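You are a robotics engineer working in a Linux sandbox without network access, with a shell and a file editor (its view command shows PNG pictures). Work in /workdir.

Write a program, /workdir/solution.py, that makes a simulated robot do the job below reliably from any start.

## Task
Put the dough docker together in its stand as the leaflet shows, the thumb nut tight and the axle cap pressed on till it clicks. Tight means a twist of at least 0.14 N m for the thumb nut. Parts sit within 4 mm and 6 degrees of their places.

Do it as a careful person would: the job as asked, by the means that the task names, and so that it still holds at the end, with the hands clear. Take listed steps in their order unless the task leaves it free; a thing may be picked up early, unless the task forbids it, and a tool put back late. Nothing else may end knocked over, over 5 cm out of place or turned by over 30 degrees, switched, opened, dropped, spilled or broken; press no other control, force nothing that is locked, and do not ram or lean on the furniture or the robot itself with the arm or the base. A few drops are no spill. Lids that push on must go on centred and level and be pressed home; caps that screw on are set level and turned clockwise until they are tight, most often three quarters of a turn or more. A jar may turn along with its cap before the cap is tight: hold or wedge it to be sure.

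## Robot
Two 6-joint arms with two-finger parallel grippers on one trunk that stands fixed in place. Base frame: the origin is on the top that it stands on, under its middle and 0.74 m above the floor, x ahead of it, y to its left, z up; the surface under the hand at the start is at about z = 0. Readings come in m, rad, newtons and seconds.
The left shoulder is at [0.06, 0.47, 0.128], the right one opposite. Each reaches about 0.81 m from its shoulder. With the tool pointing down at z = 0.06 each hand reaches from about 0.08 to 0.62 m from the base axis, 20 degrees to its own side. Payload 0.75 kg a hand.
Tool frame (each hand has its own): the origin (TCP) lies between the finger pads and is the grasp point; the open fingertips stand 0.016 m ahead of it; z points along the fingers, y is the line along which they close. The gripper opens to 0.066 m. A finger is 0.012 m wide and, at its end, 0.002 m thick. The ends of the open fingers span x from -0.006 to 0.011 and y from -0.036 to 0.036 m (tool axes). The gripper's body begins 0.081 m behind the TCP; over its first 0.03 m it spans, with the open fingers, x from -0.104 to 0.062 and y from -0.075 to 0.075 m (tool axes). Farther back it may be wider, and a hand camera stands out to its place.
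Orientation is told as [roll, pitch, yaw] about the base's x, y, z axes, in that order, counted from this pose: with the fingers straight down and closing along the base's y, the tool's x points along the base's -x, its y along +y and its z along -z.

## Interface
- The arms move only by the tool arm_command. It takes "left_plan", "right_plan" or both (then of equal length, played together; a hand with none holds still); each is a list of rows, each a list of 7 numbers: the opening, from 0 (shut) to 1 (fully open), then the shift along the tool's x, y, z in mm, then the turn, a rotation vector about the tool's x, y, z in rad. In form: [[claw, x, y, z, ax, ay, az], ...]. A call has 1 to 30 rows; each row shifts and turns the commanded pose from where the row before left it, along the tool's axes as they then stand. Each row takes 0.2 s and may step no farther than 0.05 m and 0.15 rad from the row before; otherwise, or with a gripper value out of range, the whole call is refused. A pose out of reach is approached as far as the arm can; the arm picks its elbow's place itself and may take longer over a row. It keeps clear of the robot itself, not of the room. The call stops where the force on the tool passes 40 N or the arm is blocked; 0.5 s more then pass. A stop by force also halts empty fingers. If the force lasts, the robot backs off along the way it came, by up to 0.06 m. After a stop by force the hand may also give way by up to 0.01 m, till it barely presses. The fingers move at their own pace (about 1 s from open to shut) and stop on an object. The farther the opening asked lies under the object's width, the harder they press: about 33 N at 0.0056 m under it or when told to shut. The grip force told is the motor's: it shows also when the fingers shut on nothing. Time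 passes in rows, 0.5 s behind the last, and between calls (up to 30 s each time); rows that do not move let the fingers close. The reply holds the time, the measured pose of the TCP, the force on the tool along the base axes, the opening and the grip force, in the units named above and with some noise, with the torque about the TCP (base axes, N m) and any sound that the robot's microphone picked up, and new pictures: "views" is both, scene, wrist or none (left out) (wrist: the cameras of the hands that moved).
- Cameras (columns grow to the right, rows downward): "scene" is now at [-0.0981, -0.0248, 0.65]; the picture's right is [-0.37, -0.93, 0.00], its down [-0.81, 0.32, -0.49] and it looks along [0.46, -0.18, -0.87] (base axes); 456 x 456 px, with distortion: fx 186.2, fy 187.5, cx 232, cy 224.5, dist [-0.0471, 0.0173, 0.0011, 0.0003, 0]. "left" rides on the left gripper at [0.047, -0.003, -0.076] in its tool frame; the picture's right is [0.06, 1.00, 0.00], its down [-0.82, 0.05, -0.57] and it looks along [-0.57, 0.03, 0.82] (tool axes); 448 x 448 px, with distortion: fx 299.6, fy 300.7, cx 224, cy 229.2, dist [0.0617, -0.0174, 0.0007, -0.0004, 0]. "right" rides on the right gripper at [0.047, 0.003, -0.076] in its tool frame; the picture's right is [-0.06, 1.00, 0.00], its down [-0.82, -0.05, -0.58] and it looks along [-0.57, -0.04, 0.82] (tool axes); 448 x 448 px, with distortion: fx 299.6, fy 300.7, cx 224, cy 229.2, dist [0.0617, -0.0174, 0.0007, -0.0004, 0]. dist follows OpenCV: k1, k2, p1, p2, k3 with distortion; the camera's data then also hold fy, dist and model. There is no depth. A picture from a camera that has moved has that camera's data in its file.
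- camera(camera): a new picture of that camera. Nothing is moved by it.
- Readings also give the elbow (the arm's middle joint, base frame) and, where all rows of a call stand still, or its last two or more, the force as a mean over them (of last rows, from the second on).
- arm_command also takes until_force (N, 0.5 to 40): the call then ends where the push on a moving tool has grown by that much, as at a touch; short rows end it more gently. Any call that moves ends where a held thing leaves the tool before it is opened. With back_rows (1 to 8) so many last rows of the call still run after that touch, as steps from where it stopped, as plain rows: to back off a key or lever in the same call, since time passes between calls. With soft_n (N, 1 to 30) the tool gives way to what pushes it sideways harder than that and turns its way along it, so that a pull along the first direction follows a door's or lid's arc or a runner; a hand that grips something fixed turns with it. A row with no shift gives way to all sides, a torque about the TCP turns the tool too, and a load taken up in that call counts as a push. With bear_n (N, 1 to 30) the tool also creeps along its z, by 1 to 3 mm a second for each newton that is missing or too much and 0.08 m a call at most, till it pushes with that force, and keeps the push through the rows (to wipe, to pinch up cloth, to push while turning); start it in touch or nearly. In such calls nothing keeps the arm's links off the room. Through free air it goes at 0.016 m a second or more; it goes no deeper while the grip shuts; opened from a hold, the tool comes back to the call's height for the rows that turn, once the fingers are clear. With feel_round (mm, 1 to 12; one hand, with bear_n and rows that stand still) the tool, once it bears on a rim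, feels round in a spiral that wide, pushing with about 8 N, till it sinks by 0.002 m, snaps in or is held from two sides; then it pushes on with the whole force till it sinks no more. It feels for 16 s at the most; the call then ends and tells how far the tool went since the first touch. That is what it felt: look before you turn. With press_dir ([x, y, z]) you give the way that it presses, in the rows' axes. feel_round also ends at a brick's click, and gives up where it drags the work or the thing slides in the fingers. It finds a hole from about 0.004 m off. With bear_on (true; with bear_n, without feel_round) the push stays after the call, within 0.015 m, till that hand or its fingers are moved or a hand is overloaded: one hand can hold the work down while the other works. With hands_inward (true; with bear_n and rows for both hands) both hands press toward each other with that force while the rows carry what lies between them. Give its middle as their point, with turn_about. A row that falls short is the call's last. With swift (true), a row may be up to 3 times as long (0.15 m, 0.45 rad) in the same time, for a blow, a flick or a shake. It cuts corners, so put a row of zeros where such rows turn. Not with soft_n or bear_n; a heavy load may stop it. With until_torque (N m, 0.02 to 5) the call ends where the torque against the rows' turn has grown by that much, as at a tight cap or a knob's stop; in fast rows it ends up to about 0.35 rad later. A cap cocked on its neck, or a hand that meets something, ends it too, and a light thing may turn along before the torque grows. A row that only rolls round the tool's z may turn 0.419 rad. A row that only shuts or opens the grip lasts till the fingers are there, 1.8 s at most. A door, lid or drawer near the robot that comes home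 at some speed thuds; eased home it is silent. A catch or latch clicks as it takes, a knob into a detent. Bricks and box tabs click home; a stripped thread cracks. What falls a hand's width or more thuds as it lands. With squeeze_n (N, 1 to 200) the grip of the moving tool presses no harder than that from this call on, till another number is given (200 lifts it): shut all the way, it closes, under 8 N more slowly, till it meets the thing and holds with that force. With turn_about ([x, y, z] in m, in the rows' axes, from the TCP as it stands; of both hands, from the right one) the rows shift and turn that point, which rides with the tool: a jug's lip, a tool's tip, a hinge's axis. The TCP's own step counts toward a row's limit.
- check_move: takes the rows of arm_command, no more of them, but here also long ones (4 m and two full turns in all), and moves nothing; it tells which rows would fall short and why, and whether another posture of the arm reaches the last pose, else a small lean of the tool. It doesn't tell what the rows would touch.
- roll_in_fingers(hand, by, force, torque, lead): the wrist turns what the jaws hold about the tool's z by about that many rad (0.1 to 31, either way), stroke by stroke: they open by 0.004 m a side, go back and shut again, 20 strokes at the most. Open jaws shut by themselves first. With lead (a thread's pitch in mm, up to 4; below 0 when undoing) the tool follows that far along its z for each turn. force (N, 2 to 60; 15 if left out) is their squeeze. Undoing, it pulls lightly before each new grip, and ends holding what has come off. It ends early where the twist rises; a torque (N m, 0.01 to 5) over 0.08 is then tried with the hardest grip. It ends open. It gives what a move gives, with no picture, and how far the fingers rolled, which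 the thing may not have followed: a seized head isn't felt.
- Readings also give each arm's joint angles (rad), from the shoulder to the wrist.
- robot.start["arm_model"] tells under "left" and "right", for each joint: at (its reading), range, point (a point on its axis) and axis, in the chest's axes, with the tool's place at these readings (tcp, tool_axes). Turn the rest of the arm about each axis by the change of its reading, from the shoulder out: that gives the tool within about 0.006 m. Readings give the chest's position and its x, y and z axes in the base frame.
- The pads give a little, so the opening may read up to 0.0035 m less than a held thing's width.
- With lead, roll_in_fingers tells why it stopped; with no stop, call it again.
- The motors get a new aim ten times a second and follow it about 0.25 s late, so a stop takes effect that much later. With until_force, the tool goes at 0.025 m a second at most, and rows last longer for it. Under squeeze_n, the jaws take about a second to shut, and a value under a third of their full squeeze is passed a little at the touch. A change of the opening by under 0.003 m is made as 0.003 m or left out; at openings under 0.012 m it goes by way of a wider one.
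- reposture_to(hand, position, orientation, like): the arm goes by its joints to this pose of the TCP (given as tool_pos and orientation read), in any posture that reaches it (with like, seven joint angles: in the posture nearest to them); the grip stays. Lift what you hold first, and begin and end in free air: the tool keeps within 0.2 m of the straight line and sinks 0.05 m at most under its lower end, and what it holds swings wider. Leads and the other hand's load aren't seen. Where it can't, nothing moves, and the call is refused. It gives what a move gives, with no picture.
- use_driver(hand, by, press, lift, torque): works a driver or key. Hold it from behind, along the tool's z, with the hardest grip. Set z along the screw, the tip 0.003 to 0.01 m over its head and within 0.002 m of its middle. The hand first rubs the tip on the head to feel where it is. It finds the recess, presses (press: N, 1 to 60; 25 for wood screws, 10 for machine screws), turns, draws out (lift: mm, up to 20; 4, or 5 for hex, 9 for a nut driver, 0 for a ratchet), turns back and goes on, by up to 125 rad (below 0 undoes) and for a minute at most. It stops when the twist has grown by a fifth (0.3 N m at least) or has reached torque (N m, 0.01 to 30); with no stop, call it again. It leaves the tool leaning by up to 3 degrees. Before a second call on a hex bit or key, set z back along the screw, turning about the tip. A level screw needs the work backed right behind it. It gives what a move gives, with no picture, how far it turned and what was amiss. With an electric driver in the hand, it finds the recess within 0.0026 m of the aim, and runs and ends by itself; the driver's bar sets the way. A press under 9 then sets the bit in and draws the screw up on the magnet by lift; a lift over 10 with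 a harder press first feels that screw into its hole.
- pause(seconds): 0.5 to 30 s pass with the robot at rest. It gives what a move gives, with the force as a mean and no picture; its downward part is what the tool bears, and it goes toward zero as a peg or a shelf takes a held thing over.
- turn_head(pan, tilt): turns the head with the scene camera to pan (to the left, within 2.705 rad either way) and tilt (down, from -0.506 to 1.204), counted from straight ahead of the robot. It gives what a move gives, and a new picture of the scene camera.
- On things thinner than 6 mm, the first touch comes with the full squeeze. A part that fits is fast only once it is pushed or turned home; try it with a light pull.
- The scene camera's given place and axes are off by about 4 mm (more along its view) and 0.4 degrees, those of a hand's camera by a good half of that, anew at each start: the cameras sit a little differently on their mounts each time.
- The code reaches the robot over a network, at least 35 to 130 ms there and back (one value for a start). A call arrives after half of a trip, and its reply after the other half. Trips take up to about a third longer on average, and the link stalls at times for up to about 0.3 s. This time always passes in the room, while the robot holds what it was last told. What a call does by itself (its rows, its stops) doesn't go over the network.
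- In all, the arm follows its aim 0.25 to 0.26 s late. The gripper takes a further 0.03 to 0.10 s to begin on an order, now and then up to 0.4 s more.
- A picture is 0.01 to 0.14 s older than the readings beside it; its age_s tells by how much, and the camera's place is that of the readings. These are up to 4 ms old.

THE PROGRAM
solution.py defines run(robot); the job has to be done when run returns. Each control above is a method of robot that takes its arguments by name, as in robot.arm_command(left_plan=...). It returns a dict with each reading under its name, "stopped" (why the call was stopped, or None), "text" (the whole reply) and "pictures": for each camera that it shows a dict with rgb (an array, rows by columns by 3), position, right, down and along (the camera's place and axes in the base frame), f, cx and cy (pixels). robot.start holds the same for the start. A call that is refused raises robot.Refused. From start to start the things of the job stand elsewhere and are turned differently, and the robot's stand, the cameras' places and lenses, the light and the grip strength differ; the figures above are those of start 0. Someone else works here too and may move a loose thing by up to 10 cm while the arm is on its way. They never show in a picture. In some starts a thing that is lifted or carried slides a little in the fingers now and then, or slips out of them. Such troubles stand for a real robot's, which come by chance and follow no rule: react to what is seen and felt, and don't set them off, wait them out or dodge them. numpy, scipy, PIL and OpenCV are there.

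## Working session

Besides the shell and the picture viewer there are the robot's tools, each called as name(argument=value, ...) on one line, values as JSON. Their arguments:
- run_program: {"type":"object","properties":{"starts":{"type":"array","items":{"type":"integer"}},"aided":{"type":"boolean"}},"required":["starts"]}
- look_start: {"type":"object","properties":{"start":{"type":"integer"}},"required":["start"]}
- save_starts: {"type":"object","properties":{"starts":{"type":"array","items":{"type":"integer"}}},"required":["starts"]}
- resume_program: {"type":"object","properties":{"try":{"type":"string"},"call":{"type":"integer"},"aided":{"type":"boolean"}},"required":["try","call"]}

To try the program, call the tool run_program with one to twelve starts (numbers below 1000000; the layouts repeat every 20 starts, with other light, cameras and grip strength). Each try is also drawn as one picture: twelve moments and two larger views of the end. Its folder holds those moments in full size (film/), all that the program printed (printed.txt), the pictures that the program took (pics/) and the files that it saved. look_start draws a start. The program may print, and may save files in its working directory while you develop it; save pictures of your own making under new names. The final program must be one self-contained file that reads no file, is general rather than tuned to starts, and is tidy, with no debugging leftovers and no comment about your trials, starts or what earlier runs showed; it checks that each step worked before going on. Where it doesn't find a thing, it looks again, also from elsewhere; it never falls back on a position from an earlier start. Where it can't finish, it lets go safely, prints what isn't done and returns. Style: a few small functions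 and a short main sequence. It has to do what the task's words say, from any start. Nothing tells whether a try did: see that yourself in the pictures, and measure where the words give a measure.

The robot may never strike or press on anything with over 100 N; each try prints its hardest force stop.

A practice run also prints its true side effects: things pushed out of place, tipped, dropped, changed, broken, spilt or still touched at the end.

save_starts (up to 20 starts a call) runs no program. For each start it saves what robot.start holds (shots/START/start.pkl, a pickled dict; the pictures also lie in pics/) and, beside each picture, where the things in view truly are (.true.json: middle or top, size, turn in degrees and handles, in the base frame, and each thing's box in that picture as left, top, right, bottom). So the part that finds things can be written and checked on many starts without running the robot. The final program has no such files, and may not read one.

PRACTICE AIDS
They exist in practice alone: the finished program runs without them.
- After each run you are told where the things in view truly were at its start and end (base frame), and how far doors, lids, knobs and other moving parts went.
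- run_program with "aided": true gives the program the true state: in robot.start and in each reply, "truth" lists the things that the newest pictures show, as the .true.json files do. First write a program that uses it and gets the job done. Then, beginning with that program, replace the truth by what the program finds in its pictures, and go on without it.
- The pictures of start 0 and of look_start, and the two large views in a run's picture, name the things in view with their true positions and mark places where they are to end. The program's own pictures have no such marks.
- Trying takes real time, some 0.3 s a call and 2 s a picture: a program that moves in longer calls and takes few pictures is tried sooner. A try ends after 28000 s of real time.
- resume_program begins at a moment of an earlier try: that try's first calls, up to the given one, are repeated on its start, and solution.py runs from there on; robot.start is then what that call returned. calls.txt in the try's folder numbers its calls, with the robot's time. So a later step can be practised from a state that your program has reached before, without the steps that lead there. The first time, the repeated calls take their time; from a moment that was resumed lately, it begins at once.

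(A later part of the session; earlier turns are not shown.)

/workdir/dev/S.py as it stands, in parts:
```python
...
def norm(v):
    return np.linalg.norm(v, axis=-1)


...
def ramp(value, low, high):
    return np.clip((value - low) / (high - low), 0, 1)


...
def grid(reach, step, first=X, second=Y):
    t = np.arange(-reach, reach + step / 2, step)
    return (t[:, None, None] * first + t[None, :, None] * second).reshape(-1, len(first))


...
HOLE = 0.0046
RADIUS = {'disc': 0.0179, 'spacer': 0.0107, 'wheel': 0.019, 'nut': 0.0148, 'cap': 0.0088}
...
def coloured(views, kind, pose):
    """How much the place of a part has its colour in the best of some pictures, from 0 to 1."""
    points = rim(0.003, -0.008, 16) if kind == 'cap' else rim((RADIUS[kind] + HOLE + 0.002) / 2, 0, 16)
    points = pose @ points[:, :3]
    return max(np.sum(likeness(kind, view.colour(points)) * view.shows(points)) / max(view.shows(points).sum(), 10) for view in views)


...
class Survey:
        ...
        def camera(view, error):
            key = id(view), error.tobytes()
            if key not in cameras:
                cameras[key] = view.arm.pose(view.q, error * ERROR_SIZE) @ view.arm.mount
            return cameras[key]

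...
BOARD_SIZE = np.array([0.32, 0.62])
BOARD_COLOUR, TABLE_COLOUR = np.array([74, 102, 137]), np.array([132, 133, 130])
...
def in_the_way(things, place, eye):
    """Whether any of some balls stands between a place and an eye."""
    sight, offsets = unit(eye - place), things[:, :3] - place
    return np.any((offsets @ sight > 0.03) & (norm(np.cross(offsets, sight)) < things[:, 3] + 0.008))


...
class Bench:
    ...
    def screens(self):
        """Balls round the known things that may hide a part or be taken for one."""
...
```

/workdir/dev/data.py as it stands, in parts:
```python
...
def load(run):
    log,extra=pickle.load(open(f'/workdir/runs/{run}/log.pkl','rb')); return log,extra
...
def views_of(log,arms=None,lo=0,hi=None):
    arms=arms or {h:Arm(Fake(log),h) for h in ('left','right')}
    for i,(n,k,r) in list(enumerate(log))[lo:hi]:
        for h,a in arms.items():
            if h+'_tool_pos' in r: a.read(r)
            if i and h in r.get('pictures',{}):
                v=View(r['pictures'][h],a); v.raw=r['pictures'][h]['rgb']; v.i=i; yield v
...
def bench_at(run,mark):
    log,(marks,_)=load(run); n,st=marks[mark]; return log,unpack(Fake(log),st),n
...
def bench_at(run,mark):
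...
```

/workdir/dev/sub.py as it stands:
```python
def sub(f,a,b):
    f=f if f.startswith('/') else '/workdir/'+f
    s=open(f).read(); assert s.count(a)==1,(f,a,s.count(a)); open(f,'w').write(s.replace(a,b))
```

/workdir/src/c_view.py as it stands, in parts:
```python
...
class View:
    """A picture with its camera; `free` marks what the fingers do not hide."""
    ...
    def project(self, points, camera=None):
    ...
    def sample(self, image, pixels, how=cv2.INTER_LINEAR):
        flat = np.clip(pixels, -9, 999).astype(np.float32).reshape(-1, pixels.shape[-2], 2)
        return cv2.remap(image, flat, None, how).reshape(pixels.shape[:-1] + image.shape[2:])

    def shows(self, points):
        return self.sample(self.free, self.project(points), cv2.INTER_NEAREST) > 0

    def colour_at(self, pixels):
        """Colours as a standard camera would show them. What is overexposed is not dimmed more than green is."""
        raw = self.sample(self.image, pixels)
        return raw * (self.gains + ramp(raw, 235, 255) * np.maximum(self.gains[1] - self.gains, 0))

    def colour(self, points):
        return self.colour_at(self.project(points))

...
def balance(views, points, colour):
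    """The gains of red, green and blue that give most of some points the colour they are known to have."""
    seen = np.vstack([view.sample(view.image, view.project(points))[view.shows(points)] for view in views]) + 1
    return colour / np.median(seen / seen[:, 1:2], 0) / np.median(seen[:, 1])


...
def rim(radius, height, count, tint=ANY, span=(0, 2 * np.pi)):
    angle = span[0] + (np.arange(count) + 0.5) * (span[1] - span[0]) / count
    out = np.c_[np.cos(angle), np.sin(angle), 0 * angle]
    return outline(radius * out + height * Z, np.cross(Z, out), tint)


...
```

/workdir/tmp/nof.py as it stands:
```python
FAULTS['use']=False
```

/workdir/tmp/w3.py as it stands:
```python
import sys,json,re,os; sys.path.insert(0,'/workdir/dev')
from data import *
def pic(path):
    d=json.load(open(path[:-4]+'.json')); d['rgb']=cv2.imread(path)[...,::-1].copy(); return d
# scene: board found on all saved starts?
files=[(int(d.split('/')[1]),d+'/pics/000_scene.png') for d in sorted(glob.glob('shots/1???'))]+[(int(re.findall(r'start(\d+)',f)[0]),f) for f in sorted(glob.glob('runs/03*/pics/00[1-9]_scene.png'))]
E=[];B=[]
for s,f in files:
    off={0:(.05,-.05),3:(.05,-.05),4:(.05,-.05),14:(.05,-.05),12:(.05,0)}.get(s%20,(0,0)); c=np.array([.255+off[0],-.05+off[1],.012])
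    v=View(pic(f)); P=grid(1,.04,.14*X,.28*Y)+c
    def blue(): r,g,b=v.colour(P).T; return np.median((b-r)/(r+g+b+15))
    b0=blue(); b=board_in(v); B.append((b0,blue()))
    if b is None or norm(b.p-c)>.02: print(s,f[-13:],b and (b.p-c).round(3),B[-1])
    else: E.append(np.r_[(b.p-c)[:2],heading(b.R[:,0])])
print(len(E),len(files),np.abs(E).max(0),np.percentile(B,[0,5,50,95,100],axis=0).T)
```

```bash
cd /workdir && cat dev/data.py; ls runs | tail -40
```

```text
import sys; sys.path.insert(0,'/workdir/dev')
from S import *
import S, pickle, glob
np.set_printoptions(precision=4, suppress=True, linewidth=200)
def load(run):
    log,extra=pickle.load(open(f'/workdir/runs/{run}/log.pkl','rb')); return log,extra
class Fake:
    def __init__(s,log): s.start=log[0][2]
def truth(log,upto=None):
    T={}
    for n,k,r in log[:upto]:
        for t in r.get('truth',[]): T[(t['name'],)+(tuple(t['centre'][:2]) if t['name'] in('spacer','end disc','pin wheel') else ())]=t
    return list(T.values())
def show(v,k=1,gamma=.7):
    im=((np.clip(v.image,0,255)/255)**gamma*255).astype(np.uint8)
    return cv2.resize(im,None,fx=k,fy=k,interpolation=cv2.INTER_CUBIC)
def sheet(ims,path,cols=None):
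    cols=cols or max(1,min(len(ims),1900//ims[0].shape[1])); ims=[cv2.resize(np.ascontiguousarray(i),ims[0].shape[1::-1]) for i in ims]
    ims=ims+[ims[0]*0]*(-len(ims)%cols)
    cv2.imwrite(path,np.vstack([np.hstack(ims[i:i+cols]) for i in range(0,len(ims),cols)])[...,::-1])
def overlay(v,items,size=380,margin=12,centre=None,half=None,label='',gamma=.7,raw=None,dots=True):
    """items: (shape,pose) pairs; crops round them"""
    P=[]
    for shape,pose in items:
        p,t,tint=visible_outline(v,shape,pose)
        if len(p):
            uv=v.project(pose@p); off,pw=v.edges(uv,v.normals(pose@p,t@pose.R.T),tint,1.5); P.append(np.c_[uv,(np.abs(off)<.8)&(pw>2.4)])
    P=np.vstack(P) if P else np.zeros((0,3))
    if centre is None:
        centre=(P[:,:2].min(0)+P[:,:2].max(0))/2 if len(P) else np.array([224,224.])
    if half is None: half=np.ptp(P[:,:2],axis=0).max()/2+margin if len(P) else 224
    k=size/2/half; A=np.array([[-k,0,size/2+k*centre[0]],[0,-k,size/2+k*centre[1]]])
    if not v.arm: A=np.array([[k,0,size/2-k*centre[0]],[0,k,size/2-k*centre[1]]])
    im=cv2.warpAffine(((np.clip(v.raw if hasattr(v,'raw') else v.image,0,255)/255)**gamma*255).astype(np.uint8),A,(size,size),flags=cv2.INTER_CUBIC)
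    if dots:
        for u,w,g in P: cv2.circle(im,tuple(int(round(x*8)) for x in A@[u,w,1]),9,(0,255,0) if g else (255,0,255),-1,cv2.LINE_AA,3)
    cv2.putText(im,str(label),(3,12),0,.42,(255,255,0))
    return im
def views_of(log,arms=None,lo=0,hi=None):
    arms=arms or {h:Arm(Fake(log),h) for h in ('left','right')}
    for i,(n,k,r) in list(enumerate(log))[lo:hi]:
        for h,a in arms.items():
            if h+'_tool_pos' in r: a.read(r)
            if i and h in r.get('pictures',{}):
                v=View(r['pictures'][h],a); v.raw=r['pictures'][h]['rgb']; v.i=i; yield v
def calibrated(run):
    log,_=load(run); cal,marks,kinds,board=pickle.load(open('/workdir/tmp/cal2.pkl','rb'))[run]
    arms={h:Arm(Fake(log),h) for h in ('left','right')}
    for h,a in arms.items(): a.error,a.mount=cal[h]
    return log,list(views_of(log,arms)),marks,kinds,board
KIND={'end disc':'disc','spacer':'spacer','pin wheel':'wheel'}
def true_views(run):
    """views with cameras calibrated against the true ring places"""
    log,V,marks,kinds,board=calibrated(run)
    T=[(KIND[t['name']],np.r_[t['centre'][:2],t['foot_top_z'][1]]) for t in truth(log) if t['name'] in KIND]
    obs=[]
    for v in V:
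        for k,m in zip(kinds[:11],marks[:11]):
            if norm(m-v.camera.p)<.4 and v.shows(m[None])[0]:
                p,s,c=fit([v],ring(k),Pose(m),[.005]*3+[0]*3,(3,2,1.5))
                P=min((t[1] for t in T),key=lambda t:norm(t-m))
                if s>.6 and c>30 and norm(P-m)<.015: obs.append((v,P,v.project(p.p)))
    for a in {v.arm for v in V}:
        O=[o for o in obs if o[0].arm is a]; W=[v for v in V if v.arm is a]
        def res(x):
            cam={v:a.pose(v.q,x*ERROR_SIZE)@a.mount for v in W}
            return np.r_[x,np.concatenate([v.project(P,cam[v])-uv for v,P,uv in O])/.3]
        a.error=least_squares(res,a.error/ERROR_SIZE,loss='soft_l1',f_scale=3).x*ERROR_SIZE
    return log,list(views_of(log,{v.arm.name:v.arm for v in V}))
def fit_dims(items,make,d,free,reaches=(4,3,2,1.5,1.5)):
    """items: (view,pose); make(d)->shape ; d dict"""
    d=dict(d)
    for reach in reaches:
        J=[];E=[];W=[]
        for v,pose in items:
            eye=pose.inverse()@v.camera.p; rows=make(d)(eye)
            if not len(rows): continue
            ok=v.shows(pose@rows[:,:3])&(norm(rows[:,:3]-eye)<.33)
            if not ok.any(): continue
            P=pose@rows[ok,:3]; uv=v.project(P); n=v.normals(P,rows[ok,3:6]@pose.R.T); off,pw=v.edges(uv,n,rows[ok,6:],reach)
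            cols=[]
            for k in free:
                r2=make({**d,k:d[k]+1e-6})(eye)
                cols.append(((v.project(pose@r2[ok,:3])-uv)*n).sum(1)*1e3 if len(r2)==len(rows) else off*0)
            J.append(np.array(cols).T);E.append(off);W.append(np.clip((pw-1.5)/6,0,1))
        J,E,W=np.vstack(J),np.concatenate(E),np.concatenate(W); st=np.zeros(len(free))
        for sc in reach/np.array([1,2,3,3]):
            w=W/(1+((E-J@st)/sc)**2)**2; st=np.linalg.solve(J.T@(J*w[:,None])+np.eye(len(free))*.5,J.T@(w*E))
        for k,s in zip(free,st): d[k]+=s/1000
    print({k:round(float(d[k])*1000,2) for k in free},'good',((np.abs(E-J@st)<.8)&(W>.15)).mean().round(2))
    return d
exec(open('/workdir/dev/log.py').read())
def bench_at(run,mark):
    log,(marks,_)=load(run); n,st=marks[mark]; return log,unpack(Fake(log),st),n
def run_views(run,mark,lo=0,hi=None):
    log,b,n=bench_at(run,mark); return log,b,list(views_of(log,{'left':b.left,'right':b.right},lo,hi))
_bench_at=bench_at
def bench_at(run,mark):
    log,b,n=_bench_at(run,mark)
    if not hasattr(b,'leaflet'):
        v=View([r for nme,k,r in log if nme=='turn_head'][0]['pictures']['scene']); board=board_in(v); L=leaflet_in(v,board)
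        m=load(run)[1][0]['survey'][0]; q=[a.q for a in b.arms]; V=list(views_of(log,{'left':b.left,'right':b.right},0,m+1))
        b.board=best_fit(V,board_shape,[board],[0.004, 0.004, 0, 0, 0, 0.02], 0.024)[0]; b.leaflet=b.board@board.inverse()@L
        for a in b.arms: a.read(log[n][2])
    return log,b,n
029_start111
029_start115
029_start117
029_start118
030_start120
030_start123
030_start126
030_start128
030_start129
030_start130
030_start132
030_start134
030_start136
030_start139
031_start141
031_start143
031_start146
031_start147
031_start149
031_start153
032_start160
032_start161
032_start162
032_start163
032_start164
032_start165
032_start166
032_start167
032_start168
032_start169
043_start1019
043_start1029
043_start1034
043_start1070
043_start1073
043_start1108
043_start1111
043_start1148
043_start1196
043_start160
```

```bash
cd /workdir && sed -n 100,112p src/c_view.py; cat > tmp/w6.py <<'E'
import sys; sys.path.insert(0,'/workdir/dev')
from data import *
rows={}
for run in sorted(r[5:] for r in glob.glob('runs/043_*')+glob.glob('runs/031_*')):
    log,b,n=bench_at(run,'find_parts'); ms=load(run)[1][0]; arms={'left':b.left,'right':b.right}
    V=list(views_of(log,arms,0,ms['find_parts'][0]+1)); blue=b.board@grid(.4,.02,BOARD_SIZE[0]*X,BOARD_SIZE[1]*Y)
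    G={a:balance([v for v in V if v.arm is a and v.i<=ms['survey'][0]],blue,BOARD_COLOUR) for a in b.arms}
    for v in V: v.gains=G[v.arm]
    for a in b.arms:
      out=[]
      for kind in ('disc','nut','cap'):
        R=[];C=[]
        for k,p in b.loose:
            if k!=kind: continue
            for v in V:
                if v.arm is a and norm(v.camera.p-p.p)<.33 and v.shows(p@rim(.015,0,8)[:,:3]).all() and not in_the_way(b.screens(),p.p,v.camera.p):
                    pts=p@(rim(0.003,-0.008,16) if kind=='cap' else rim((RADIUS[kind]+HOLE+.002)/2,0,16))[:,:3]
                    R.append(np.median(v.sample(v.image,v.project(pts)),0)); C.append(np.median(v.colour(pts),0))
        if R:
            R=np.array(R);C=np.array(C); t=C.sum(1)+15; red=(C[:,0]-C[:,1])/t; ye=(C[:,1]-C[:,2])/t
            i=np.argmax(R[:,1])
            out.append('%s maxraw %s red %.2f-%.2f ye %.2f-%.2f'%(kind,R[i].round().astype(int),red.min(),red.max(),ye.min(),ye.max()))
      print(run[9:],a.name[0],G[a].round(2),' | '.join(out))
    del log,V
E
python3 tmp/w6.py
```

```text
        return steps[best + 1] + fine, top * peak[rows, best]


def balance(views, points, colour):
    """The gains of red, green and blue that give most of some points the colour they are known to have."""
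    seen = np.vstack([view.sample(view.image, view.project(points))[view.shows(points)] for view in views]) + 1
    return colour / np.median(seen / seen[:, 1:2], 0) / np.median(seen[:, 1])


# ---------------------------------------------------------------- fitting outlines
# A shape is a function of the eye's place in the thing's own axes. It gives rows of nine numbers:
# a point of the outline, its direction, and the change of colour toward its right-hand side.

141 l [0.92 0.92 0.92] 
141 r [0.97 0.97 0.97] disc maxraw [255 175  99] red 0.15-0.22 ye 0.14-0.19 | nut maxraw [235 219 136] red 0.03-0.10 ye 0.14-0.21 | cap maxraw [192  71  65] red 0.35-0.41 ye 0.02-0.02
143 l [1.12 1.1  1.09] 
143 r [1.01 0.98 0.91] disc maxraw [254 174  92] red 0.16-0.22 ye 0.14-0.18 | nut maxraw [254 247 164] red 0.02-0.10 ye 0.14-0.21 | cap maxraw [203  72  70] red 0.38-0.40 ye 0.02-0.02
146 l [1.08 1.09 1.04] 
146 r [1.11 1.11 1.06] disc maxraw [253 155  74] red 0.19-0.24 ye 0.14-0.20 | nut maxraw [254 228 125] red 0.03-0.10 ye 0.15-0.21 | cap maxraw [166  60  56] red 0.36-0.50 ye 0.02-0.02
147 l [0.86 0.85 0.85] 
147 r [0.97 1.   1.05] disc maxraw [228 162  92] red 0.12-0.19 ye 0.13-0.19 | nut maxraw [216 208 141] red 0.00-0.11 ye 0.10-0.22 | cap maxraw [194  76  66] red 0.32-0.40 ye 0.02-0.02
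149 l [1.01 1.02 1.  ] 
149 r [0.89 0.89 0.89] disc maxraw [255 175  86] red 0.15-0.22 ye 0.14-0.20 | nut maxraw [255 255 183] red -0.00-0.10 ye 0.03-0.21 | cap maxraw [191  70  64] red 0.35-0.50 ye 0.01-0.02
153 l [0.92 0.98 1.02] nut maxraw [123  88  33] red 0.11-0.11 ye 0.20-0.21
153 r [1.07 1.18 1.28] disc maxraw [255 154  73] red 0.17-0.25 ye 0.15-0.20 | nut maxraw [252 246 202] red 0.00-0.10 ye 0.04-0.22 | cap maxraw [192  59  50] red 0.36-0.44 ye 0.02-0.03
1019 l [1.06 1.1  1.15] 
1019 r [0.95 1.01 1.07] disc maxraw [255 168  82] red 0.17-0.23 ye 0.15-0.20 | nut maxraw [255 255 199] red -0.00-0.10 ye 0.05-0.22 | cap maxraw [211  75  64] red 0.34-0.40 ye 0.02-0.02
1029 l [1.01 1.   1.01] 
1029 r [1.2  1.14 1.13] disc maxraw [239 154  86] red 0.18-0.25 ye 0.14-0.19 | nut maxraw [238 238 216] red 0.01-0.11 ye 0.04-0.22 | cap maxraw [169  56  50] red 0.39-0.54 ye 0.02-0.02
1034 l [0.99 0.94 0.89] 
1034 r [0.94 0.9  0.87] disc maxraw [255 190 118] red 0.13-0.23 ye 0.13-0.18 | nut maxraw [255 240 132] red 0.04-0.10 ye 0.17-0.20 | cap maxraw [229  90  86] red 0.33-0.39 ye 0.02-0.02
1070 l [1.1  1.06 1.04] 
1070 r [1.04 1.01 0.99] disc maxraw [254 166  88] red 0.18-0.24 ye 0.14-0.20 | nut maxraw [247 240 155] red 0.01-0.10 ye 0.07-0.21 | cap maxraw [161  56  53] red 0.28-0.39 ye 0.01-0.02
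1073 l [0.87 0.93 0.94] nut maxraw [131  97  37] red 0.10-0.10 ye 0.22-0.22
1073 r [0.85 0.93 1.01] disc maxraw [248 172 100] red 0.09-0.17 ye 0.12-0.18 | nut maxraw [249 246 220] red -0.02-0.07 ye 0.00-0.21 | cap maxraw [201  77  64] red 0.31-0.41 ye 0.02-0.02
1108 l [1.1  1.11 1.13] 
1108 r [1.06 1.04 1.07] disc maxraw [253 158  80] red 0.19-0.24 ye 0.14-0.19 | nut maxraw [236 202  98] red 0.07-0.11 ye 0.18-0.21 | cap maxraw [209  73  64] red 0.34-0.40 ye 0.02-0.02
1111 l [0.89 0.86 0.87] 
1111 r [0.63 0.69 0.76] disc maxraw [255 235 135] red 0.03-0.14 ye 0.12-0.20 | nut maxraw [255 255 172] red 0.00-0.07 ye 0.09-0.21 | cap maxraw [255 125 103] red 0.25-0.39 ye 0.02-0.02
1148 l [0.99 1.09 1.21] 
1148 r [0.85 0.93 1.02] disc maxraw [255 170  82] red 0.16-0.25 ye 0.12-0.20 | nut maxraw [254 233 112] red 0.03-0.09 ye 0.17-0.22 | cap maxraw [250  92  77] red 0.31-0.41 ye 0.02-0.02
1196 l [0.71 0.71 0.69] 
1196 r [0.84 0.85 0.84] disc maxraw [255 202 126] red 0.09-0.18 ye 0.12-0.18 | nut maxraw [255 234 135] red 0.03-0.07 ye 0.13-0.20 | cap maxraw [229 103 100] red 0.28-0.39 ye 0.01-0.02
160 l [0.97 0.99 0.99] 
160 r [0.74 1.   1.15] disc maxraw [255 174  89] red 0.15-0.30 ye 0.12-0.19 | nut maxraw [255 230 130] red 0.04-0.11 ye 0.12-0.22 | cap maxraw [253  73  56] red 0.38-0.43 ye 0.02-0.03
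```

```bash
cd /workdir && cat > tmp/w7.py <<'E'
import sys; sys.path.insert(0,'/workdir/dev')
from data import *
old=View.colour_at
def new(self, pixels):
    raw = self.sample(self.image, pixels)
    colours = raw * self.gains
    green, blue = colours[..., 1], colours[..., 2]
    guess = np.stack([green + np.clip(1.2*(green - blue), 0, 0.42 * green), green, green], -1)
    return colours + ramp(raw, 240, 253) * np.maximum(guess - colours, 0)
for run in sorted(r[5:] for r in glob.glob('runs/043_*')+glob.glob('runs/031_*')):
    log,b,n=bench_at(run,'find_parts'); ms=load(run)[1][0]; arms={'left':b.left,'right':b.right}
    V=list(views_of(log,arms,0,ms['find_parts'][0]+1)); blue=b.board@grid(.4,.02,BOARD_SIZE[0]*X,BOARD_SIZE[1]*Y)
    G={a:balance([v for v in V if v.arm is a and v.i<=ms['survey'][0]],blue,BOARD_COLOUR) for a in b.arms}
    for v in V: v.gains=G[v.arm]
    out=[]
    for kind in ('spacer','wheel','disc','nut','cap'):
        r=[]
        for mode in (old,new):
            View.colour_at=mode
            c=[coloured([v],kind,p) for k,p in b.loose if k==kind for v in V if norm(v.camera.p-p.p)<.33 and v.shows(p@rim(.015,0,8)[:,:3]).all() and not in_the_way(b.screens(),p.p,v.camera.p)]
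            r.append('%.2f'%np.percentile(c,15) if c else ' -  ')
        out.append(kind[:3]+' '+'>'.join(r))
    print(run[4:],G[b.right].round(2),*out)
    del log,V
E
python3 tmp/w7.py
```

```text
start141 [0.97 0.97 0.97] spa 0.56>0.56 whe 1.00>1.00 dis 1.00>1.00 nut 0.90>0.89 cap 1.00>1.00
start143 [1.01 0.98 0.91] spa 1.00>1.00 whe 1.00>1.00 dis 1.00>1.00 nut 1.00>0.97 cap 1.00>1.00
start146 [1.11 1.11 1.06] spa 1.00>1.00 whe 1.00>1.00 dis 1.00>1.00 nut 1.00>1.00 cap 1.00>1.00
start147 [0.97 1.   1.05] spa 1.00>1.00 whe 1.00>1.00 dis 0.80>0.80 nut 0.67>0.67 cap 0.99>0.99
start149 [0.89 0.89 0.89] spa 1.00>1.00 whe 1.00>1.00 dis 1.00>1.00 nut 0.48>0.40 cap 1.00>1.00
start153 [1.07 1.18 1.28] spa 1.00>1.00 whe 1.00>1.00 dis 1.00>1.00 nut 0.93>0.88 cap 1.00>1.00
start1019 [0.95 1.01 1.07] spa 1.00>1.00 whe 1.00>1.00 dis 1.00>1.00 nut 0.60>0.52 cap 1.00>1.00
start1029 [1.2  1.14 1.13] spa 1.00>1.00 whe 1.00>1.00 dis 1.00>1.00 nut 0.78>0.78 cap 1.00>1.00
start1034 [0.94 0.9  0.87] spa 1.00>1.00 whe 1.00>1.00 dis 1.00>1.00 nut 0.99>0.99 cap 0.99>0.99
start1070 [1.04 1.01 0.99] spa 1.00>1.00 whe 1.00>1.00 dis 1.00>1.00 nut 0.76>0.72 cap 0.93>0.93
start1073 [0.85 0.93 1.01] spa 1.00>1.00 whe 1.00>1.00 dis 0.65>0.59 nut 0.22>0.22 cap 0.99>0.99
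start1108 [1.06 1.04 1.07] spa 1.00>1.00 whe 1.00>1.00 dis 1.00>1.00 nut 1.00>1.00 cap 1.00>1.00
start1111 [0.63 0.69 0.76] spa 1.00>1.00 whe 1.00>1.00 dis 0.00>0.91 nut 0.87>0.83 cap 0.83>0.64
start1148 [0.85 0.93 1.02] spa 1.00>1.00 whe 1.00>1.00 dis 1.00>0.99 nut 1.00>0.98 cap 0.99>0.97
start1196 [0.84 0.85 0.84] spa 1.00>1.00 whe 1.00>1.00 dis 0.68>0.90 nut 0.97>0.91 cap 0.96>0.96
start160 [0.74 1.   1.15] spa 1.00>1.00 whe 1.00>1.00 dis 1.00>0.94 nut 0.91>0.94 cap 1.00>0.98
```

```bash
cd /workdir && python3 - <<'E'
import sys; sys.path.insert(0,'dev')
from sub import sub
sub('src/c_view.py','''        """Colours as a standard camera would show them. What is overexposed is not dimmed more than green is."""
        raw = self.sample(self.image, pixels)
        return raw * (self.gains + ramp(raw, 235, 255) * np.maximum(self.gains[1] - self.gains, 0))
''','''        """Colours as a standard camera would show them, with a guess at what overexposure has cut off."""
        raw = self.sample(self.image, pixels)
        colours = raw * self.gains
        green, blue = colours[..., 1], colours[..., 2]
        guess = np.stack([green + np.clip(1.2 * (green - blue), 0, 0.42 * green), green, green], -1)
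        return colours + ramp(raw, 240, 253) * np.maximum(np.maximum(guess, raw * self.gains[1]) - colours, 0)
''')
E
dev/mk.sh dev/log.py dev/full.py tmp/nof.py; sed -i 's/for mode in (old,new)/for mode in (new,old)/' tmp/w7.py; python3 tmp/w7.py | tail -6; python3 tmp/w3.py | tail -5; sed -n 85,121p src/e_calib.py; sed -n 140,175p src/g_job.py
```

```text
1970 solution.py
start1073 [0.85 0.93 1.01] spa 1.00>1.00 whe 1.00>1.00 dis 0.59>0.59 nut 0.22>0.22 cap 0.99>0.99
start1108 [1.06 1.04 1.07] spa 1.00>1.00 whe 1.00>1.00 dis 1.00>1.00 nut 1.00>1.00 cap 1.00>1.00
start1111 [0.63 0.69 0.76] spa 1.00>1.00 whe 1.00>1.00 dis 0.91>0.91 nut 0.83>0.83 cap 0.64>0.83
start1148 [0.85 0.93 1.02] spa 1.00>1.00 whe 1.00>1.00 dis 0.99>1.00 nut 0.98>0.98 cap 0.97>0.98
start1196 [0.84 0.85 0.84] spa 1.00>1.00 whe 1.00>1.00 dis 0.90>0.90 nut 0.91>0.91 cap 0.96>0.96
start160 [0.74 1.   1.15] spa 1.00>1.00 whe 1.00>1.00 dis 0.94>1.00 nut 0.94>0.88 cap 0.98>1.00
227 227 [0.0135 0.014  0.0136] [[0.1332 0.1524 0.1964 0.2316 0.267 ]
 [0.1703 0.1796 0.1937 0.2015 0.2092]]

def board_shape(eye):
    corners = np.c_[BOARD_SIZE / 2 * [[1, -1], [1, 1], [-1, 1], [-1, -1], [1, -1]], np.zeros(5)]
    rows = [edge(0.97 * a + 0.03 * b, 0.03 * a + 0.97 * b, 30, (0.7, 0, -0.7)) for a, b in zip(corners, corners[1:])]
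    return np.vstack([side - BOARD_TOP * np.eye(9)[2] * (np.cross(side[0, 3:6], Z) @ (eye - side[0, :3]) > 0) for side in rows])


def board_in(view):
    """The blue board in a picture of the scene camera, its x pointing away from the robot."""
    view.gains = balance([view], grid(0.42, 0.01) + 0.3 * X, TABLE_COLOUR)
    points, colours, _ = from_above(view, BOARD_TOP, 0.3 * X, 0.6, 0.003)
    count, labels, stats, _ = cv2.connectedComponentsWithStats(np.uint8(likeness('board', colours) * (colours[..., 2] > 60) > 0.8))
    if count < 2:
        return None
    patch = points[labels == 1 + np.argmax(stats[1:, cv2.CC_STAT_AREA])]
    middle, size, angle = cv2.minAreaRect(np.float32(patch[:, :2]))
    if np.abs(np.sort(size) - BOARD_SIZE).max() > 0.04:
        return None
    return Pose([*middle, BOARD_TOP], turn(wrap(np.radians(angle + 90 * (size[0] > size[1])), np.pi) * Z))



# The leaflet leans back from its foot, which lies along its y through its origin.
LEAFLET_HALF, LEAFLET_RISE = 0.21 * Y, np.array([0.142, 0, 0.265])


def leaflet_shape(eye):
    corners = [LEAFLET_HALF, -LEAFLET_HALF, LEAFLET_RISE - LEAFLET_HALF, LEAFLET_RISE + LEAFLET_HALF, LEAFLET_HALF]
    return np.vstack([edge(a, b, 24, DARKER) for a, b in zip(corners, corners[1:])])


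def leaflet_in(view, board):
    """The leaflet, which stands somewhere behind the board, in a picture of the scene camera."""
    seen = fit([view], board_shape, board, [0.004] * 3 + [0.005, 0.005, 0.02])[0]
    guesses = [seen.nudged([BOARD_SIZE[0] / 2 + 0.05, 0, -0.0055, 0, 0, yaw]) for yaw in np.linspace(-0.06, 0.06, 5)]
    guesses = [search([view], leaflet_shape, guess, grid(1, 0.02, 0.05 * X, 0.2 * Y)) for guess in guesses]
    return board @ seen.inverse() @ best_fit([view], leaflet_shape, guesses, [0.004, 0.004, 0.001, 0.002, 0.002, 0.02], 0.002)[0]
            if self.board:
                self.leaflet = leaflet_in(view, self.board)
                return
        raise Failed('the board is not to be seen')

    def survey(self):
        """Calibrates the arms and finds the rings, the stand and the frame."""
        for arm in self.arms:
            self.park(arm)
        self.find_board()
        survey, views = Survey(self.arms), []
        blue = self.board @ grid(0.4, 0.02, BOARD_SIZE[0] * X, BOARD_SIZE[1] * Y)
        for arm in self.arms:
            known = False
            for x, y, height, lean, spin, sway in np.roll(SURVEY, self.round, 0):
                target = self.board @ [x, y * arm.side, 0.02]
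                view = self.look_at(arm, target, height + 0.01 * self.round, lean, -spin * arm.side, -sway * arm.side)
                if view and not known:
                    known = find_camera(arm, view)
                    view = View(view.picture, arm)
                if view and known:
                    views.append(view)
                    arm.gains = view.gains = balance([own for own in views if own.arm is arm], blue, BOARD_COLOUR)
                    survey.add(view, self.board)
            if sum(view.arm is arm for view, _, _ in survey.sights) < 6:
                raise Failed(f'the {arm.name} hand does not see the rings')
        survey.adjust(30)
        print('  gains', self.left.gains, self.right.gains, 'marks', len(survey.kinds), 'spread %.2f' % survey.spread)  # dbg
        print('survey %.2f' % survey.spread, len(survey.kinds), len(survey.sights))  # dbg
        if survey.spread > 0.3:
            raise Failed('the pictures do not agree')
        for view in views:
            view.camera = view.arm.pose(view.q) @ view.arm.mount
        board = best_fit(views, board_shape, [self.board], [0.004, 0.004, 0, 0, 0, 0.02], 0.024)[0]
        self.board, self.leaflet = board, board @ self.board.inverse() @ self.leaflet
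        self.loose = [(kind, with_pins(views, Pose(mark)) if kind == 'wheel' else Pose(mark))
```

run_program(starts=[1111,1073,1196,160,1148,1029], aided=true)

```text
start 1111: the program ran to its end; ended at 1638 s after 826 calls; force stops 0; side effects: none; picture: runs/044_start1111/film.png
truly, at the start (base frame, m): docker frame middle [0.319, -0.054, 0.024], turned -90.0 degrees; end disc middle [0.26, -0.25, 0.025], turned -90.0 degrees; pin wheel middle [0.145, 0.212, 0.026], turned -90.0 degrees; spacer middle [0.135, -0.255, 0.025], turned -90.0 degrees; pin wheel middle [0.145, 0.122, 0.026], turned -90.0 degrees; spacer middle [0.135, -0.318, 0.025], turned -90.0 degrees; pin wheel middle [0.235, 0.212, 0.026], turned -90.0 degrees; spacer middle [0.195, -0.255, 0.025], turned -90.0 degrees; pin wheel middle [0.235, 0.122, 0.026], turned -90.0 degrees; spacer middle [0.195, -0.318, 0.025], turned -90.0 degrees; pin wheel middle [0.315, 0.167, 0.026], turned -90.0 degrees; end disc middle [0.26, -0.322, 0.025], turned -90.0 degrees; thumb nut middle [0.34, -0.193, 0.019], turned -107.0 degrees; axle cap middle [0.38, -0.358, 0.021], turned 158.0 degrees
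truly, at the end (base frame, m): docker frame middle [0.17, -0.094, 0.11], turned -91.0 degrees; end disc middle [0.172, -0.006, 0.16], turned -162.0 degrees; pin wheel middle [0.17, -0.005, 0.062], turned -75.0 degrees; pin wheel middle [0.171, -0.006, 0.105], turned -79.0 degrees; pin wheel middle [0.171, -0.005, 0.084], turned 37.0 degrees; pin wheel middle [0.171, -0.005, 0.127], turned -72.0 degrees; pin wheel middle [0.171, -0.006, 0.149], turned -72.0 degrees; thumb nut middle [0.171, -0.005, 0.174], turned -64.0 degrees; axle cap middle [0.171, -0.005, 0.195], turned -129.0 degrees; docker stand middle [0.17, -0.08, 0.064], turned -90.0 degrees; docker drying board middle [0.255, -0.05, 0.014], turned -90.0 degrees; dough docker leaflet middle [0.538, -0.084, 0.133], turned -91.0 degrees
ped 0.00
  load [ 0. -0. -0.] [ 0.1  0.1 -0. ] share 0.74 0.76
  before [-0.4 -0.8  2.1] depth 0.009 inside 7.0 tipped 0.00
  [793] heard: snap
   press [-0.  0. -5.] [3.7, 11.6, 20.1] [  1.  -7.   1.  -2. -12.   1.]
  tip [ 3.2 -0.9  0. ] 0.93
  on axle cap [ 0.3 -0.2  0. ] share 0.88 colour 1.00 under 0.44
mark ring13 802 t=1587
  tip [ 1.8 -1.3  0. ] 0.85
mark set_upright 824 t=1629
ALL DONE
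                                                                                                                                                                                                                                                                                                                                                                                                                                                                                                                                                                                                                                                                                                                                                                                                                                                                                                                                                                                                                                                                                                                                                                                                                                                                                                                                                                                                                                                                                                                                                                                                                                                                                                                                                                                                                                                                                                                                                                                                                                                                                                                                                                                    .

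start 1073: the program ran to its end; ended at 1533 s after 802 calls; force stops 0; side effects: none; picture: runs/044_start1073/film.png
truly, at the start (base frame, m): docker frame middle [0.319, -0.054, 0.024], turned -90.0 degrees; end disc middle [0.26, -0.25, 0.025], turned -90.0 degrees; pin wheel middle [0.145, 0.212, 0.026], turned -90.0 degrees; spacer middle [0.135, -0.255, 0.025], turned -90.0 degrees; pin wheel middle [0.145, 0.122, 0.026], turned -90.0 degrees; spacer middle [0.135, -0.318, 0.025], turned -90.0 degrees; pin wheel middle [0.235, 0.212, 0.026], turned -90.0 degrees; spacer middle [0.195, -0.255, 0.025], turned -90.0 degrees; pin wheel middle [0.235, 0.122, 0.026], turned -90.0 degrees; spacer middle [0.195, -0.318, 0.025], turned -90.0 degrees; pin wheel middle [0.315, 0.167, 0.026], turned -90.0 degrees; end disc middle [0.26, -0.322, 0.025], turned -90.0 degrees; thumb nut middle [0.239, -0.188, 0.019], turned 21.0 degrees; axle cap middle [0.303, -0.297, 0.021], turned 16.0 degrees; dough docker leaflet middle [0.541, -0.059, 0.133], turned -92.0 degrees
truly, at the end (base frame, m): docker frame middle [0.169, -0.094, 0.11], turned -90.0 degrees; end disc middle [0.17, -0.005, 0.16], turned -91.0 degrees; pin wheel middle [0.17, -0.005, 0.062], turned -179.0 degrees; pin wheel middle [0.17, -0.005, 0.105], turned -74.0 degrees; pin wheel middle [0.17, -0.005, 0.084], turned -105.0 degrees; pin wheel middle [0.17, -0.005, 0.127], turned -73.0 degrees; pin wheel middle [0.17, -0.005, 0.149], turned 72.0 degrees; thumb nut middle [0.17, -0.005, 0.174], turned -10.0 degrees; axle cap middle [0.17, -0.005, 0.195], turned 53.0 degrees; docker stand middle [0.17, -0.08, 0.064], turned -90.0 degrees; docker drying board middle [0.255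, -0.05, 0.014], turned -90.0 degrees
] depth 0.004 inside 3.5 tipped 0.00
  load [ 0.1 -0.1 -0.3] [-0.3 -0.5  0. ] share 0.73 0.87
  before [0.2 0.6 0.7] depth 0.009 inside 9.8 tipped 0.01
  [792] heard: snap
   press [-0. -0. -5.] [-1.3, -6.2, 4.9] [  1. -11.   1.   2.  -5.  -2.]
  tip [-1.3  0.9  0. ] 0.84
  on axle cap [ 0.2 -0.2 -0.5] share 0.75 colour 1.00 under 0.62
mark ring13 801 t=1528
mark set_upright 801 t=1528
ALL DONE
                                                                                                                                                                                                                                                                                                                                                                                                                                                                                                                                                                                                                                                                                                                                                                                                                                                                                                                                                                                                                                                                                                                                                                                                                                                                                                                                                                                                                                                                                                                                                                                                                                                                                                                                                                                                                                                                                                                                                                                                                                            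                                                                                                                                        .

start 1196: the program ran to its end; ended at 1655 s after 830 calls; force stops 0; side effects: none; picture: runs/044_start1196/film.png
truly, at the start (base frame, m): docker frame middle [0.319, -0.054, 0.024], turned -90.0 degrees; end disc middle [0.26, -0.25, 0.025], turned -90.0 degrees; pin wheel middle [0.145, 0.212, 0.026], turned -90.0 degrees; spacer middle [0.135, -0.255, 0.025], turned -90.0 degrees; pin wheel middle [0.145, 0.122, 0.026], turned -90.0 degrees; spacer middle [0.135, -0.318, 0.025], turned -90.0 degrees; pin wheel middle [0.235, 0.212, 0.026], turned -90.0 degrees; spacer middle [0.195, -0.255, 0.025], turned -90.0 degrees; pin wheel middle [0.235, 0.122, 0.026], turned -90.0 degrees; spacer middle [0.195, -0.318, 0.025], turned -90.0 degrees; pin wheel middle [0.315, 0.167, 0.026], turned -90.0 degrees; end disc middle [0.26, -0.322, 0.025], turned -90.0 degrees; thumb nut middle [0.318, -0.2, 0.019], turned -117.0 degrees; axle cap middle [0.346, -0.348, 0.021], turned -132.0 degrees; docker drying board middle [0.255, -0.05, 0.014], turned -90.0 degrees; docker stand middle [0.17, -0.08, 0.064], turned -90.0 degrees
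truly, at the end (base frame, m): docker frame middle [0.169, -0.095, 0.11], turned -90.0 degrees; end disc middle [0.169, -0.006, 0.16], turned -164.0 degrees; pin wheel middle [0.17, -0.005, 0.062], turned 178.0 degrees; pin wheel middle [0.17, -0.005, 0.105], turned -71.0 degrees; pin wheel middle [0.17, -0.006, 0.084], turned -106.0 degrees; pin wheel middle [0.169, -0.005, 0.127], turned -74.0 degrees; pin wheel middle [0.169, -0.006, 0.149], turned 72.0 degrees; thumb nut middle [0.169, -0.006, 0.174], turned 175.0 degrees; axle cap middle [0.168, -0.006, 0.195], turned -95.0 degrees; docker stand middle [0.17, -0.08, 0.064], turned -90.0 degrees; docker drying board middle [0.255, -0.05, 0.014], turned -90.0 degrees
.5  2.4] depth 0.004 inside 2.6 tipped 0.00
  load [-0. -0.  0.] [-0.  -0.1 -0. ] share 0.71 0.78
  before [-0.2 -0.5  2.4] depth 0.009 inside 9.1 tipped 0.00
  [820] heard: snap
   press [-0.  0. -5.] [0.2, 3.6, 14.1] [ 1. -5. -9.  3.  5. -2.]
  tip [-1.3 -0.5  0. ] 0.87
  on axle cap [ 0.  -0.1  0.3] share 0.80 colour 1.00 under 0.60
mark ring13 829 t=1650
mark set_upright 829 t=1650
ALL DONE
                                                                                                                                                                                                                                                                                                                                                                                                                                                                                                                                                                                                                                                                                                                                                                                                                                                                                                                                                                                                                                                                                                                                                                                                                                                                                                                    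                                                                                                                                                                                                                                                                                                                                                                                                                                                                                                                                                                                                                                                                                                                                                                                                                                                                .

start 160: the program ran to its end; ended at 1790 s after 921 calls; force stops 0; side effects: none; picture: runs/044_start160/film.png
truly, at the start (base frame, m): docker frame middle [0.369, -0.104, 0.024], turned -90.0 degrees; end disc middle [0.31, -0.3, 0.025], turned -90.0 degrees; pin wheel middle [0.195, 0.162, 0.026], turned -90.0 degrees; spacer middle [0.185, -0.305, 0.025], turned -90.0 degrees; pin wheel middle [0.195, 0.072, 0.026], turned -90.0 degrees; spacer middle [0.185, -0.368, 0.025], turned -90.0 degrees; pin wheel middle [0.285, 0.162, 0.026], turned -90.0 degrees; spacer middle [0.245, -0.305, 0.025], turned -90.0 degrees; pin wheel middle [0.285, 0.072, 0.026], turned -90.0 degrees; spacer middle [0.245, -0.368, 0.025], turned -90.0 degrees; pin wheel middle [0.365, 0.117, 0.026], turned -90.0 degrees; end disc middle [0.31, -0.372, 0.025], turned -90.0 degrees; thumb nut middle [0.453, -0.254, 0.019], turned 156.0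 degrees; axle cap middle [0.453, -0.367, 0.021], turned 170.0 degrees; docker stand middle [0.22, -0.13, 0.064], turned -90.0 degrees; docker drying board middle [0.305, -0.1, 0.014], turned -90.0 degrees
truly, at the end (base frame, m): docker frame middle [0.22, -0.144, 0.11], turned -90.0 degrees; end disc middle [0.22, -0.055, 0.16], turned -162.0 degrees; pin wheel middle [0.22, -0.055, 0.062], turned -74.0 degrees; pin wheel middle [0.221, -0.055, 0.105], turned -39.0 degrees; pin wheel middle [0.22, -0.055, 0.084], turned -108.0 degrees; pin wheel middle [0.22, -0.055, 0.127], turned -36.0 degrees; pin wheel middle [0.221, -0.055, 0.149], turned -179.0 degrees; thumb nut middle [0.221, -0.055, 0.174], turned -13.0 degrees; axle cap middle [0.221, -0.055, 0.195], turned -152.0 degrees; docker stand middle [0.22, -0.13, 0.064], turned -90.0 degrees; docker drying board middle [0.305, -0.1, 0.014], turned -90.0 degrees
  -0.1 -0. ] share 0.85 0.92
  before [-0.2  0.   1.7] depth 0.009 inside 7.4 tipped 0.00
   press [-0. -0. -5.] [-1.2, -4.2, 7.6] [-0. -8.  1.  5. -9. -8.]
  [911] heard: snap
   press [-0. -0. -8.] [1.5, 1.6, 17.9] [ -1. -12.  -8.  -0.  -2.  -6.]
  tip [0.4 0.9 0. ] 0.8
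  on axle cap [ 0.  -0.4  0.4] share 0.84 colour 1.00 under 0.52
mark ring13 920 t=1786
mark set_upright 920 t=1786
ALL DONE
                                                                                                                                                                                                                                                                                                                                                                                                                                                                                                                                                                                                                                                                                                                                                                                                                                                                                                                                                                                                                                                                                                                                                                                                                                                                                                                                                                                                                                                                                                                                                                                                                                                                                                                                                                                                                                                                                                                                                                                                                                                                                                                                                                                    .

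start 1148: the program ran to its end; ended at 1550 s after 759 calls; force stops 0; side effects: none; picture: runs/044_start1148/film.png
truly, at the start (base frame, m): docker frame middle [0.319, -0.054, 0.024], turned -90.0 degrees; end disc middle [0.26, -0.25, 0.025], turned -90.0 degrees; pin wheel middle [0.145, 0.212, 0.026], turned -90.0 degrees; spacer middle [0.135, -0.255, 0.025], turned -90.0 degrees; pin wheel middle [0.145, 0.122, 0.026], turned -90.0 degrees; spacer middle [0.135, -0.318, 0.025], turned -90.0 degrees; pin wheel middle [0.235, 0.212, 0.026], turned -90.0 degrees; spacer middle [0.195, -0.255, 0.025], turned -90.0 degrees; pin wheel middle [0.235, 0.122, 0.026], turned -90.0 degrees; spacer middle [0.195, -0.318, 0.025], turned -90.0 degrees; pin wheel middle [0.315, 0.167, 0.026], turned -90.0 degrees; end disc middle [0.26, -0.322, 0.025], turned -90.0 degrees; thumb nut middle [0.322, -0.231, 0.019], turned -34.0 degrees; axle cap middle [0.365, -0.414, 0.009], turned 178.0 degrees
truly, at the end (base frame, m): docker frame middle [0.17, -0.095, 0.11], turned -90.0 degrees; end disc middle [0.17, -0.006, 0.16], turned -163.0 degrees; pin wheel middle [0.17, -0.005, 0.062], turned -75.0 degrees; pin wheel middle [0.171, -0.006, 0.105], turned -72.0 degrees; pin wheel middle [0.17, -0.005, 0.084], turned -109.0 degrees; pin wheel middle [0.17, -0.006, 0.127], turned -71.0 degrees; pin wheel middle [0.17, -0.006, 0.149], turned 72.0 degrees; thumb nut middle [0.171, -0.006, 0.174], turned -136.0 degrees; axle cap middle [0.171, -0.006, 0.195], turned -175.0 degrees; docker stand middle [0.17, -0.08, 0.064], turned -90.0 degrees; docker drying board middle [0.255, -0.05, 0.014], turned -90.0 degrees
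6] depth 0.004 inside 2.2 tipped 0.00
  load [-0.  -0.   0.1] [-0. -0.  0.] share 1.00 1.00
  before [-0.1 -0.4  0.6] depth 0.009 inside 8.5 tipped 0.00
  [749] heard: snap
   press [-0.  0. -5.] [1.4, 11.1, 8.8] [  3.  -7. -10.  30.  -4.  -6.]
  tip [-0.4  0.5  0. ] 0.65
  on axle cap [-0.  -0.4  0.4] share 0.59 colour 1.00 under 0.62
mark ring13 758 t=1545
mark set_upright 758 t=1545
ALL DONE
                                                                                                                                                                                                                                                                                                                                                                                                                                                                                                                                                                                                                                                                                                                                                                                                                                                                                                                                                                                                                                                                                                                                                                                                                                                                                                                                                                                                                                                                                                                                                                                                                                                                                                                                                                                                                                                                                                                                                                                                                                                                                  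                                                                                                  .

start 1029: the program ran to its end; ended at 1791 s after 865 calls; force stops 0; side effects: none; picture: runs/044_start1029/film.png
truly, at the start (base frame, m): docker frame middle [0.319, -0.054, 0.024], turned -90.0 degrees; end disc middle [0.26, -0.25, 0.025], turned -90.0 degrees; pin wheel middle [0.145, 0.212, 0.026], turned -90.0 degrees; spacer middle [0.135, -0.255, 0.025], turned -90.0 degrees; pin wheel middle [0.145, 0.122, 0.026], turned -90.0 degrees; spacer middle [0.135, -0.318, 0.025], turned -90.0 degrees; pin wheel middle [0.235, 0.212, 0.026], turned -90.0 degrees; spacer middle [0.195, -0.255, 0.025], turned -90.0 degrees; pin wheel middle [0.235, 0.122, 0.026], turned -90.0 degrees; spacer middle [0.195, -0.318, 0.025], turned -90.0 degrees; pin wheel middle [0.315, 0.167, 0.026], turned -90.0 degrees; end disc middle [0.26, -0.322, 0.025], turned -90.0 degrees; thumb nut middle [0.394, -0.265, 0.019], turned -68.0 degrees; axle cap middle [0.349, -0.395, 0.009], turned 161.0 degrees
truly, at the end (base frame, m): docker frame middle [0.17, -0.094, 0.11], turned -90.0 degrees; end disc middle [0.17, -0.005, 0.16], turned -162.0 degrees; pin wheel middle [0.17, -0.005, 0.062], turned 180.0 degrees; pin wheel middle [0.17, -0.005, 0.105], turned -72.0 degrees; pin wheel middle [0.17, -0.005, 0.084], turned -108.0 degrees; pin wheel middle [0.171, -0.005, 0.127], turned -73.0 degrees; pin wheel middle [0.17, -0.005, 0.149], turned 179.0 degrees; thumb nut middle [0.17, -0.005, 0.174], turned -70.0 degrees; axle cap middle [0.17, -0.005, 0.195], turned -15.0 degrees; docker stand middle [0.17, -0.08, 0.064], turned -90.0 degrees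; docker drying board middle [0.255, -0.05, 0.014], turned -90.0 degrees
de 3.8 tipped 0.00
  load [ 0. -0. -0.] [-0.   0.1  0. ] share 0.70 0.70
  before [-1.1 -0.3  1.8] depth 0.009 inside 8.7 tipped 0.00
  [832] heard: snap
   press [-0. -0. -5.] [0.6, -0.7, 15.7] [ -0. -17.  -5. -30.  -8.  -5.]
  tip [5.9 0.4 0. ] 0.76
  on axle cap [0.  0.1 0.3] share 0.68 colour 1.00 under 0.47
mark ring13 840 t=1736
  tip [0.  1.3 0. ] 0.7
mark set_upright 863 t=1781
ALL DONE
                                                                                                                                                                                                                                                                                                                                                                                                                                                                                                                                                                                                                                                                                                                                                                                                                                                                                                                                                                                                                                                                                                                                                                                                                                                                                                                                                                                                                                                                                                                                                                                                                                                                                                                                                                                                                                                                                                                                                                                                         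                                                                                                                                                                           .
```

```bash
cd /workdir && cat dev/sum.sh && dev/sum.sh 044 14 170
```

```text
#!/bin/bash
# sum.sh NNN : troubles of a batch
for d in /workdir/runs/$1_start*; do echo "== $(basename $d)"; grep -nE "Trouble|FORCED|CRASH|DONE|BREAK|Not done|put down|heard: [^s]|stopped.*(force|blocked)" $d/printed.txt | cut -c1-${3:-130} | head -${2:-16}; done
== 044_start1029
52:  [206] stopped: stopped in row 9 (right hand): the force on the tool changed by as much as was asked; the commanded 
53:  [207] stopped: stopped in row 5 (right hand): the force on the tool changed by as much as was asked; the commanded 
93:  [317] stopped: stopped in row 8 (left hand): the force on the tool changed by as much as was asked; the commanded p
107:  [354] stopped: stopped in row 9 (right hand): the force on the tool changed by as much as was asked; the commanded 
212: put down cap [ 378.4 -205.6   21.6] [ 86.1  40.9 -39.3]
215:Trouble: the cap is not where it was
236:ALL DONE
== 044_start1073
130:  [423] stopped: stopped in row 9 (right hand): the force on the tool changed by as much as was asked; the commanded 
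131:  [424] stopped: stopped in row 4 (right hand): the force on the tool changed by as much as was asked; the commanded 
132:  [425] stopped: stopped in row 4 (right hand): the force on the tool changed by as much as was asked; the commanded 
146:  [462] stopped: stopped in row 8 (left hand): the force on the tool changed by as much as was asked; the commanded p
235:ALL DONE
== 044_start1111
52:  [206] stopped: stopped in row 8 (right hand): the force on the tool changed by as much as was asked; the commanded 
53:  [207] stopped: stopped in row 4 (right hand): the force on the tool changed by as much as was asked; the commanded 
54:  [208] stopped: stopped in row 4 (right hand): the force on the tool changed by as much as was asked; the commanded 
63:Trouble: stopped in row 6 (left hand): the held thing left the tool
117:  [392] stopped: stopped in row 9 (right hand): the force on the tool changed by as much as was asked; the commanded 
118:  [393] stopped: stopped in row 5 (right hand): the force on the tool changed by as much as was asked; the commanded 
230:ALL DONE
== 044_start1148
26:  [132] stopped: stopped in row 9 (right hand): the force on the tool changed by as much as was asked; the commanded 
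27:  [133] stopped: stopped in row 5 (right hand): the force on the tool changed by as much as was asked; the commanded 
28:  [134] stopped: stopped in row 5 (right hand): the force on the tool changed by as much as was asked; the commanded 
55:  [206] stopped: stopped in row 8 (right hand): the force on the tool changed by as much as was asked; the commanded 
56:  [207] stopped: stopped in row 4 (right hand): the force on the tool changed by as much as was asked; the commanded 
96:  [316] stopped: stopped in row 9 (left hand): the force on the tool changed by as much as was asked; the commanded p
222:ALL DONE
== 044_start1196
239:ALL DONE
== 044_start160
111:Trouble: the spacer does not go onto the axle
112: put down spacer [ 368.6 -193.6   26.5] [ -2.7  -1.9 -78.1]
166:  [540] stopped: stopped in row 8 (left hand): the force on the tool changed by as much as was asked; the commanded p
261:ALL DONE
```

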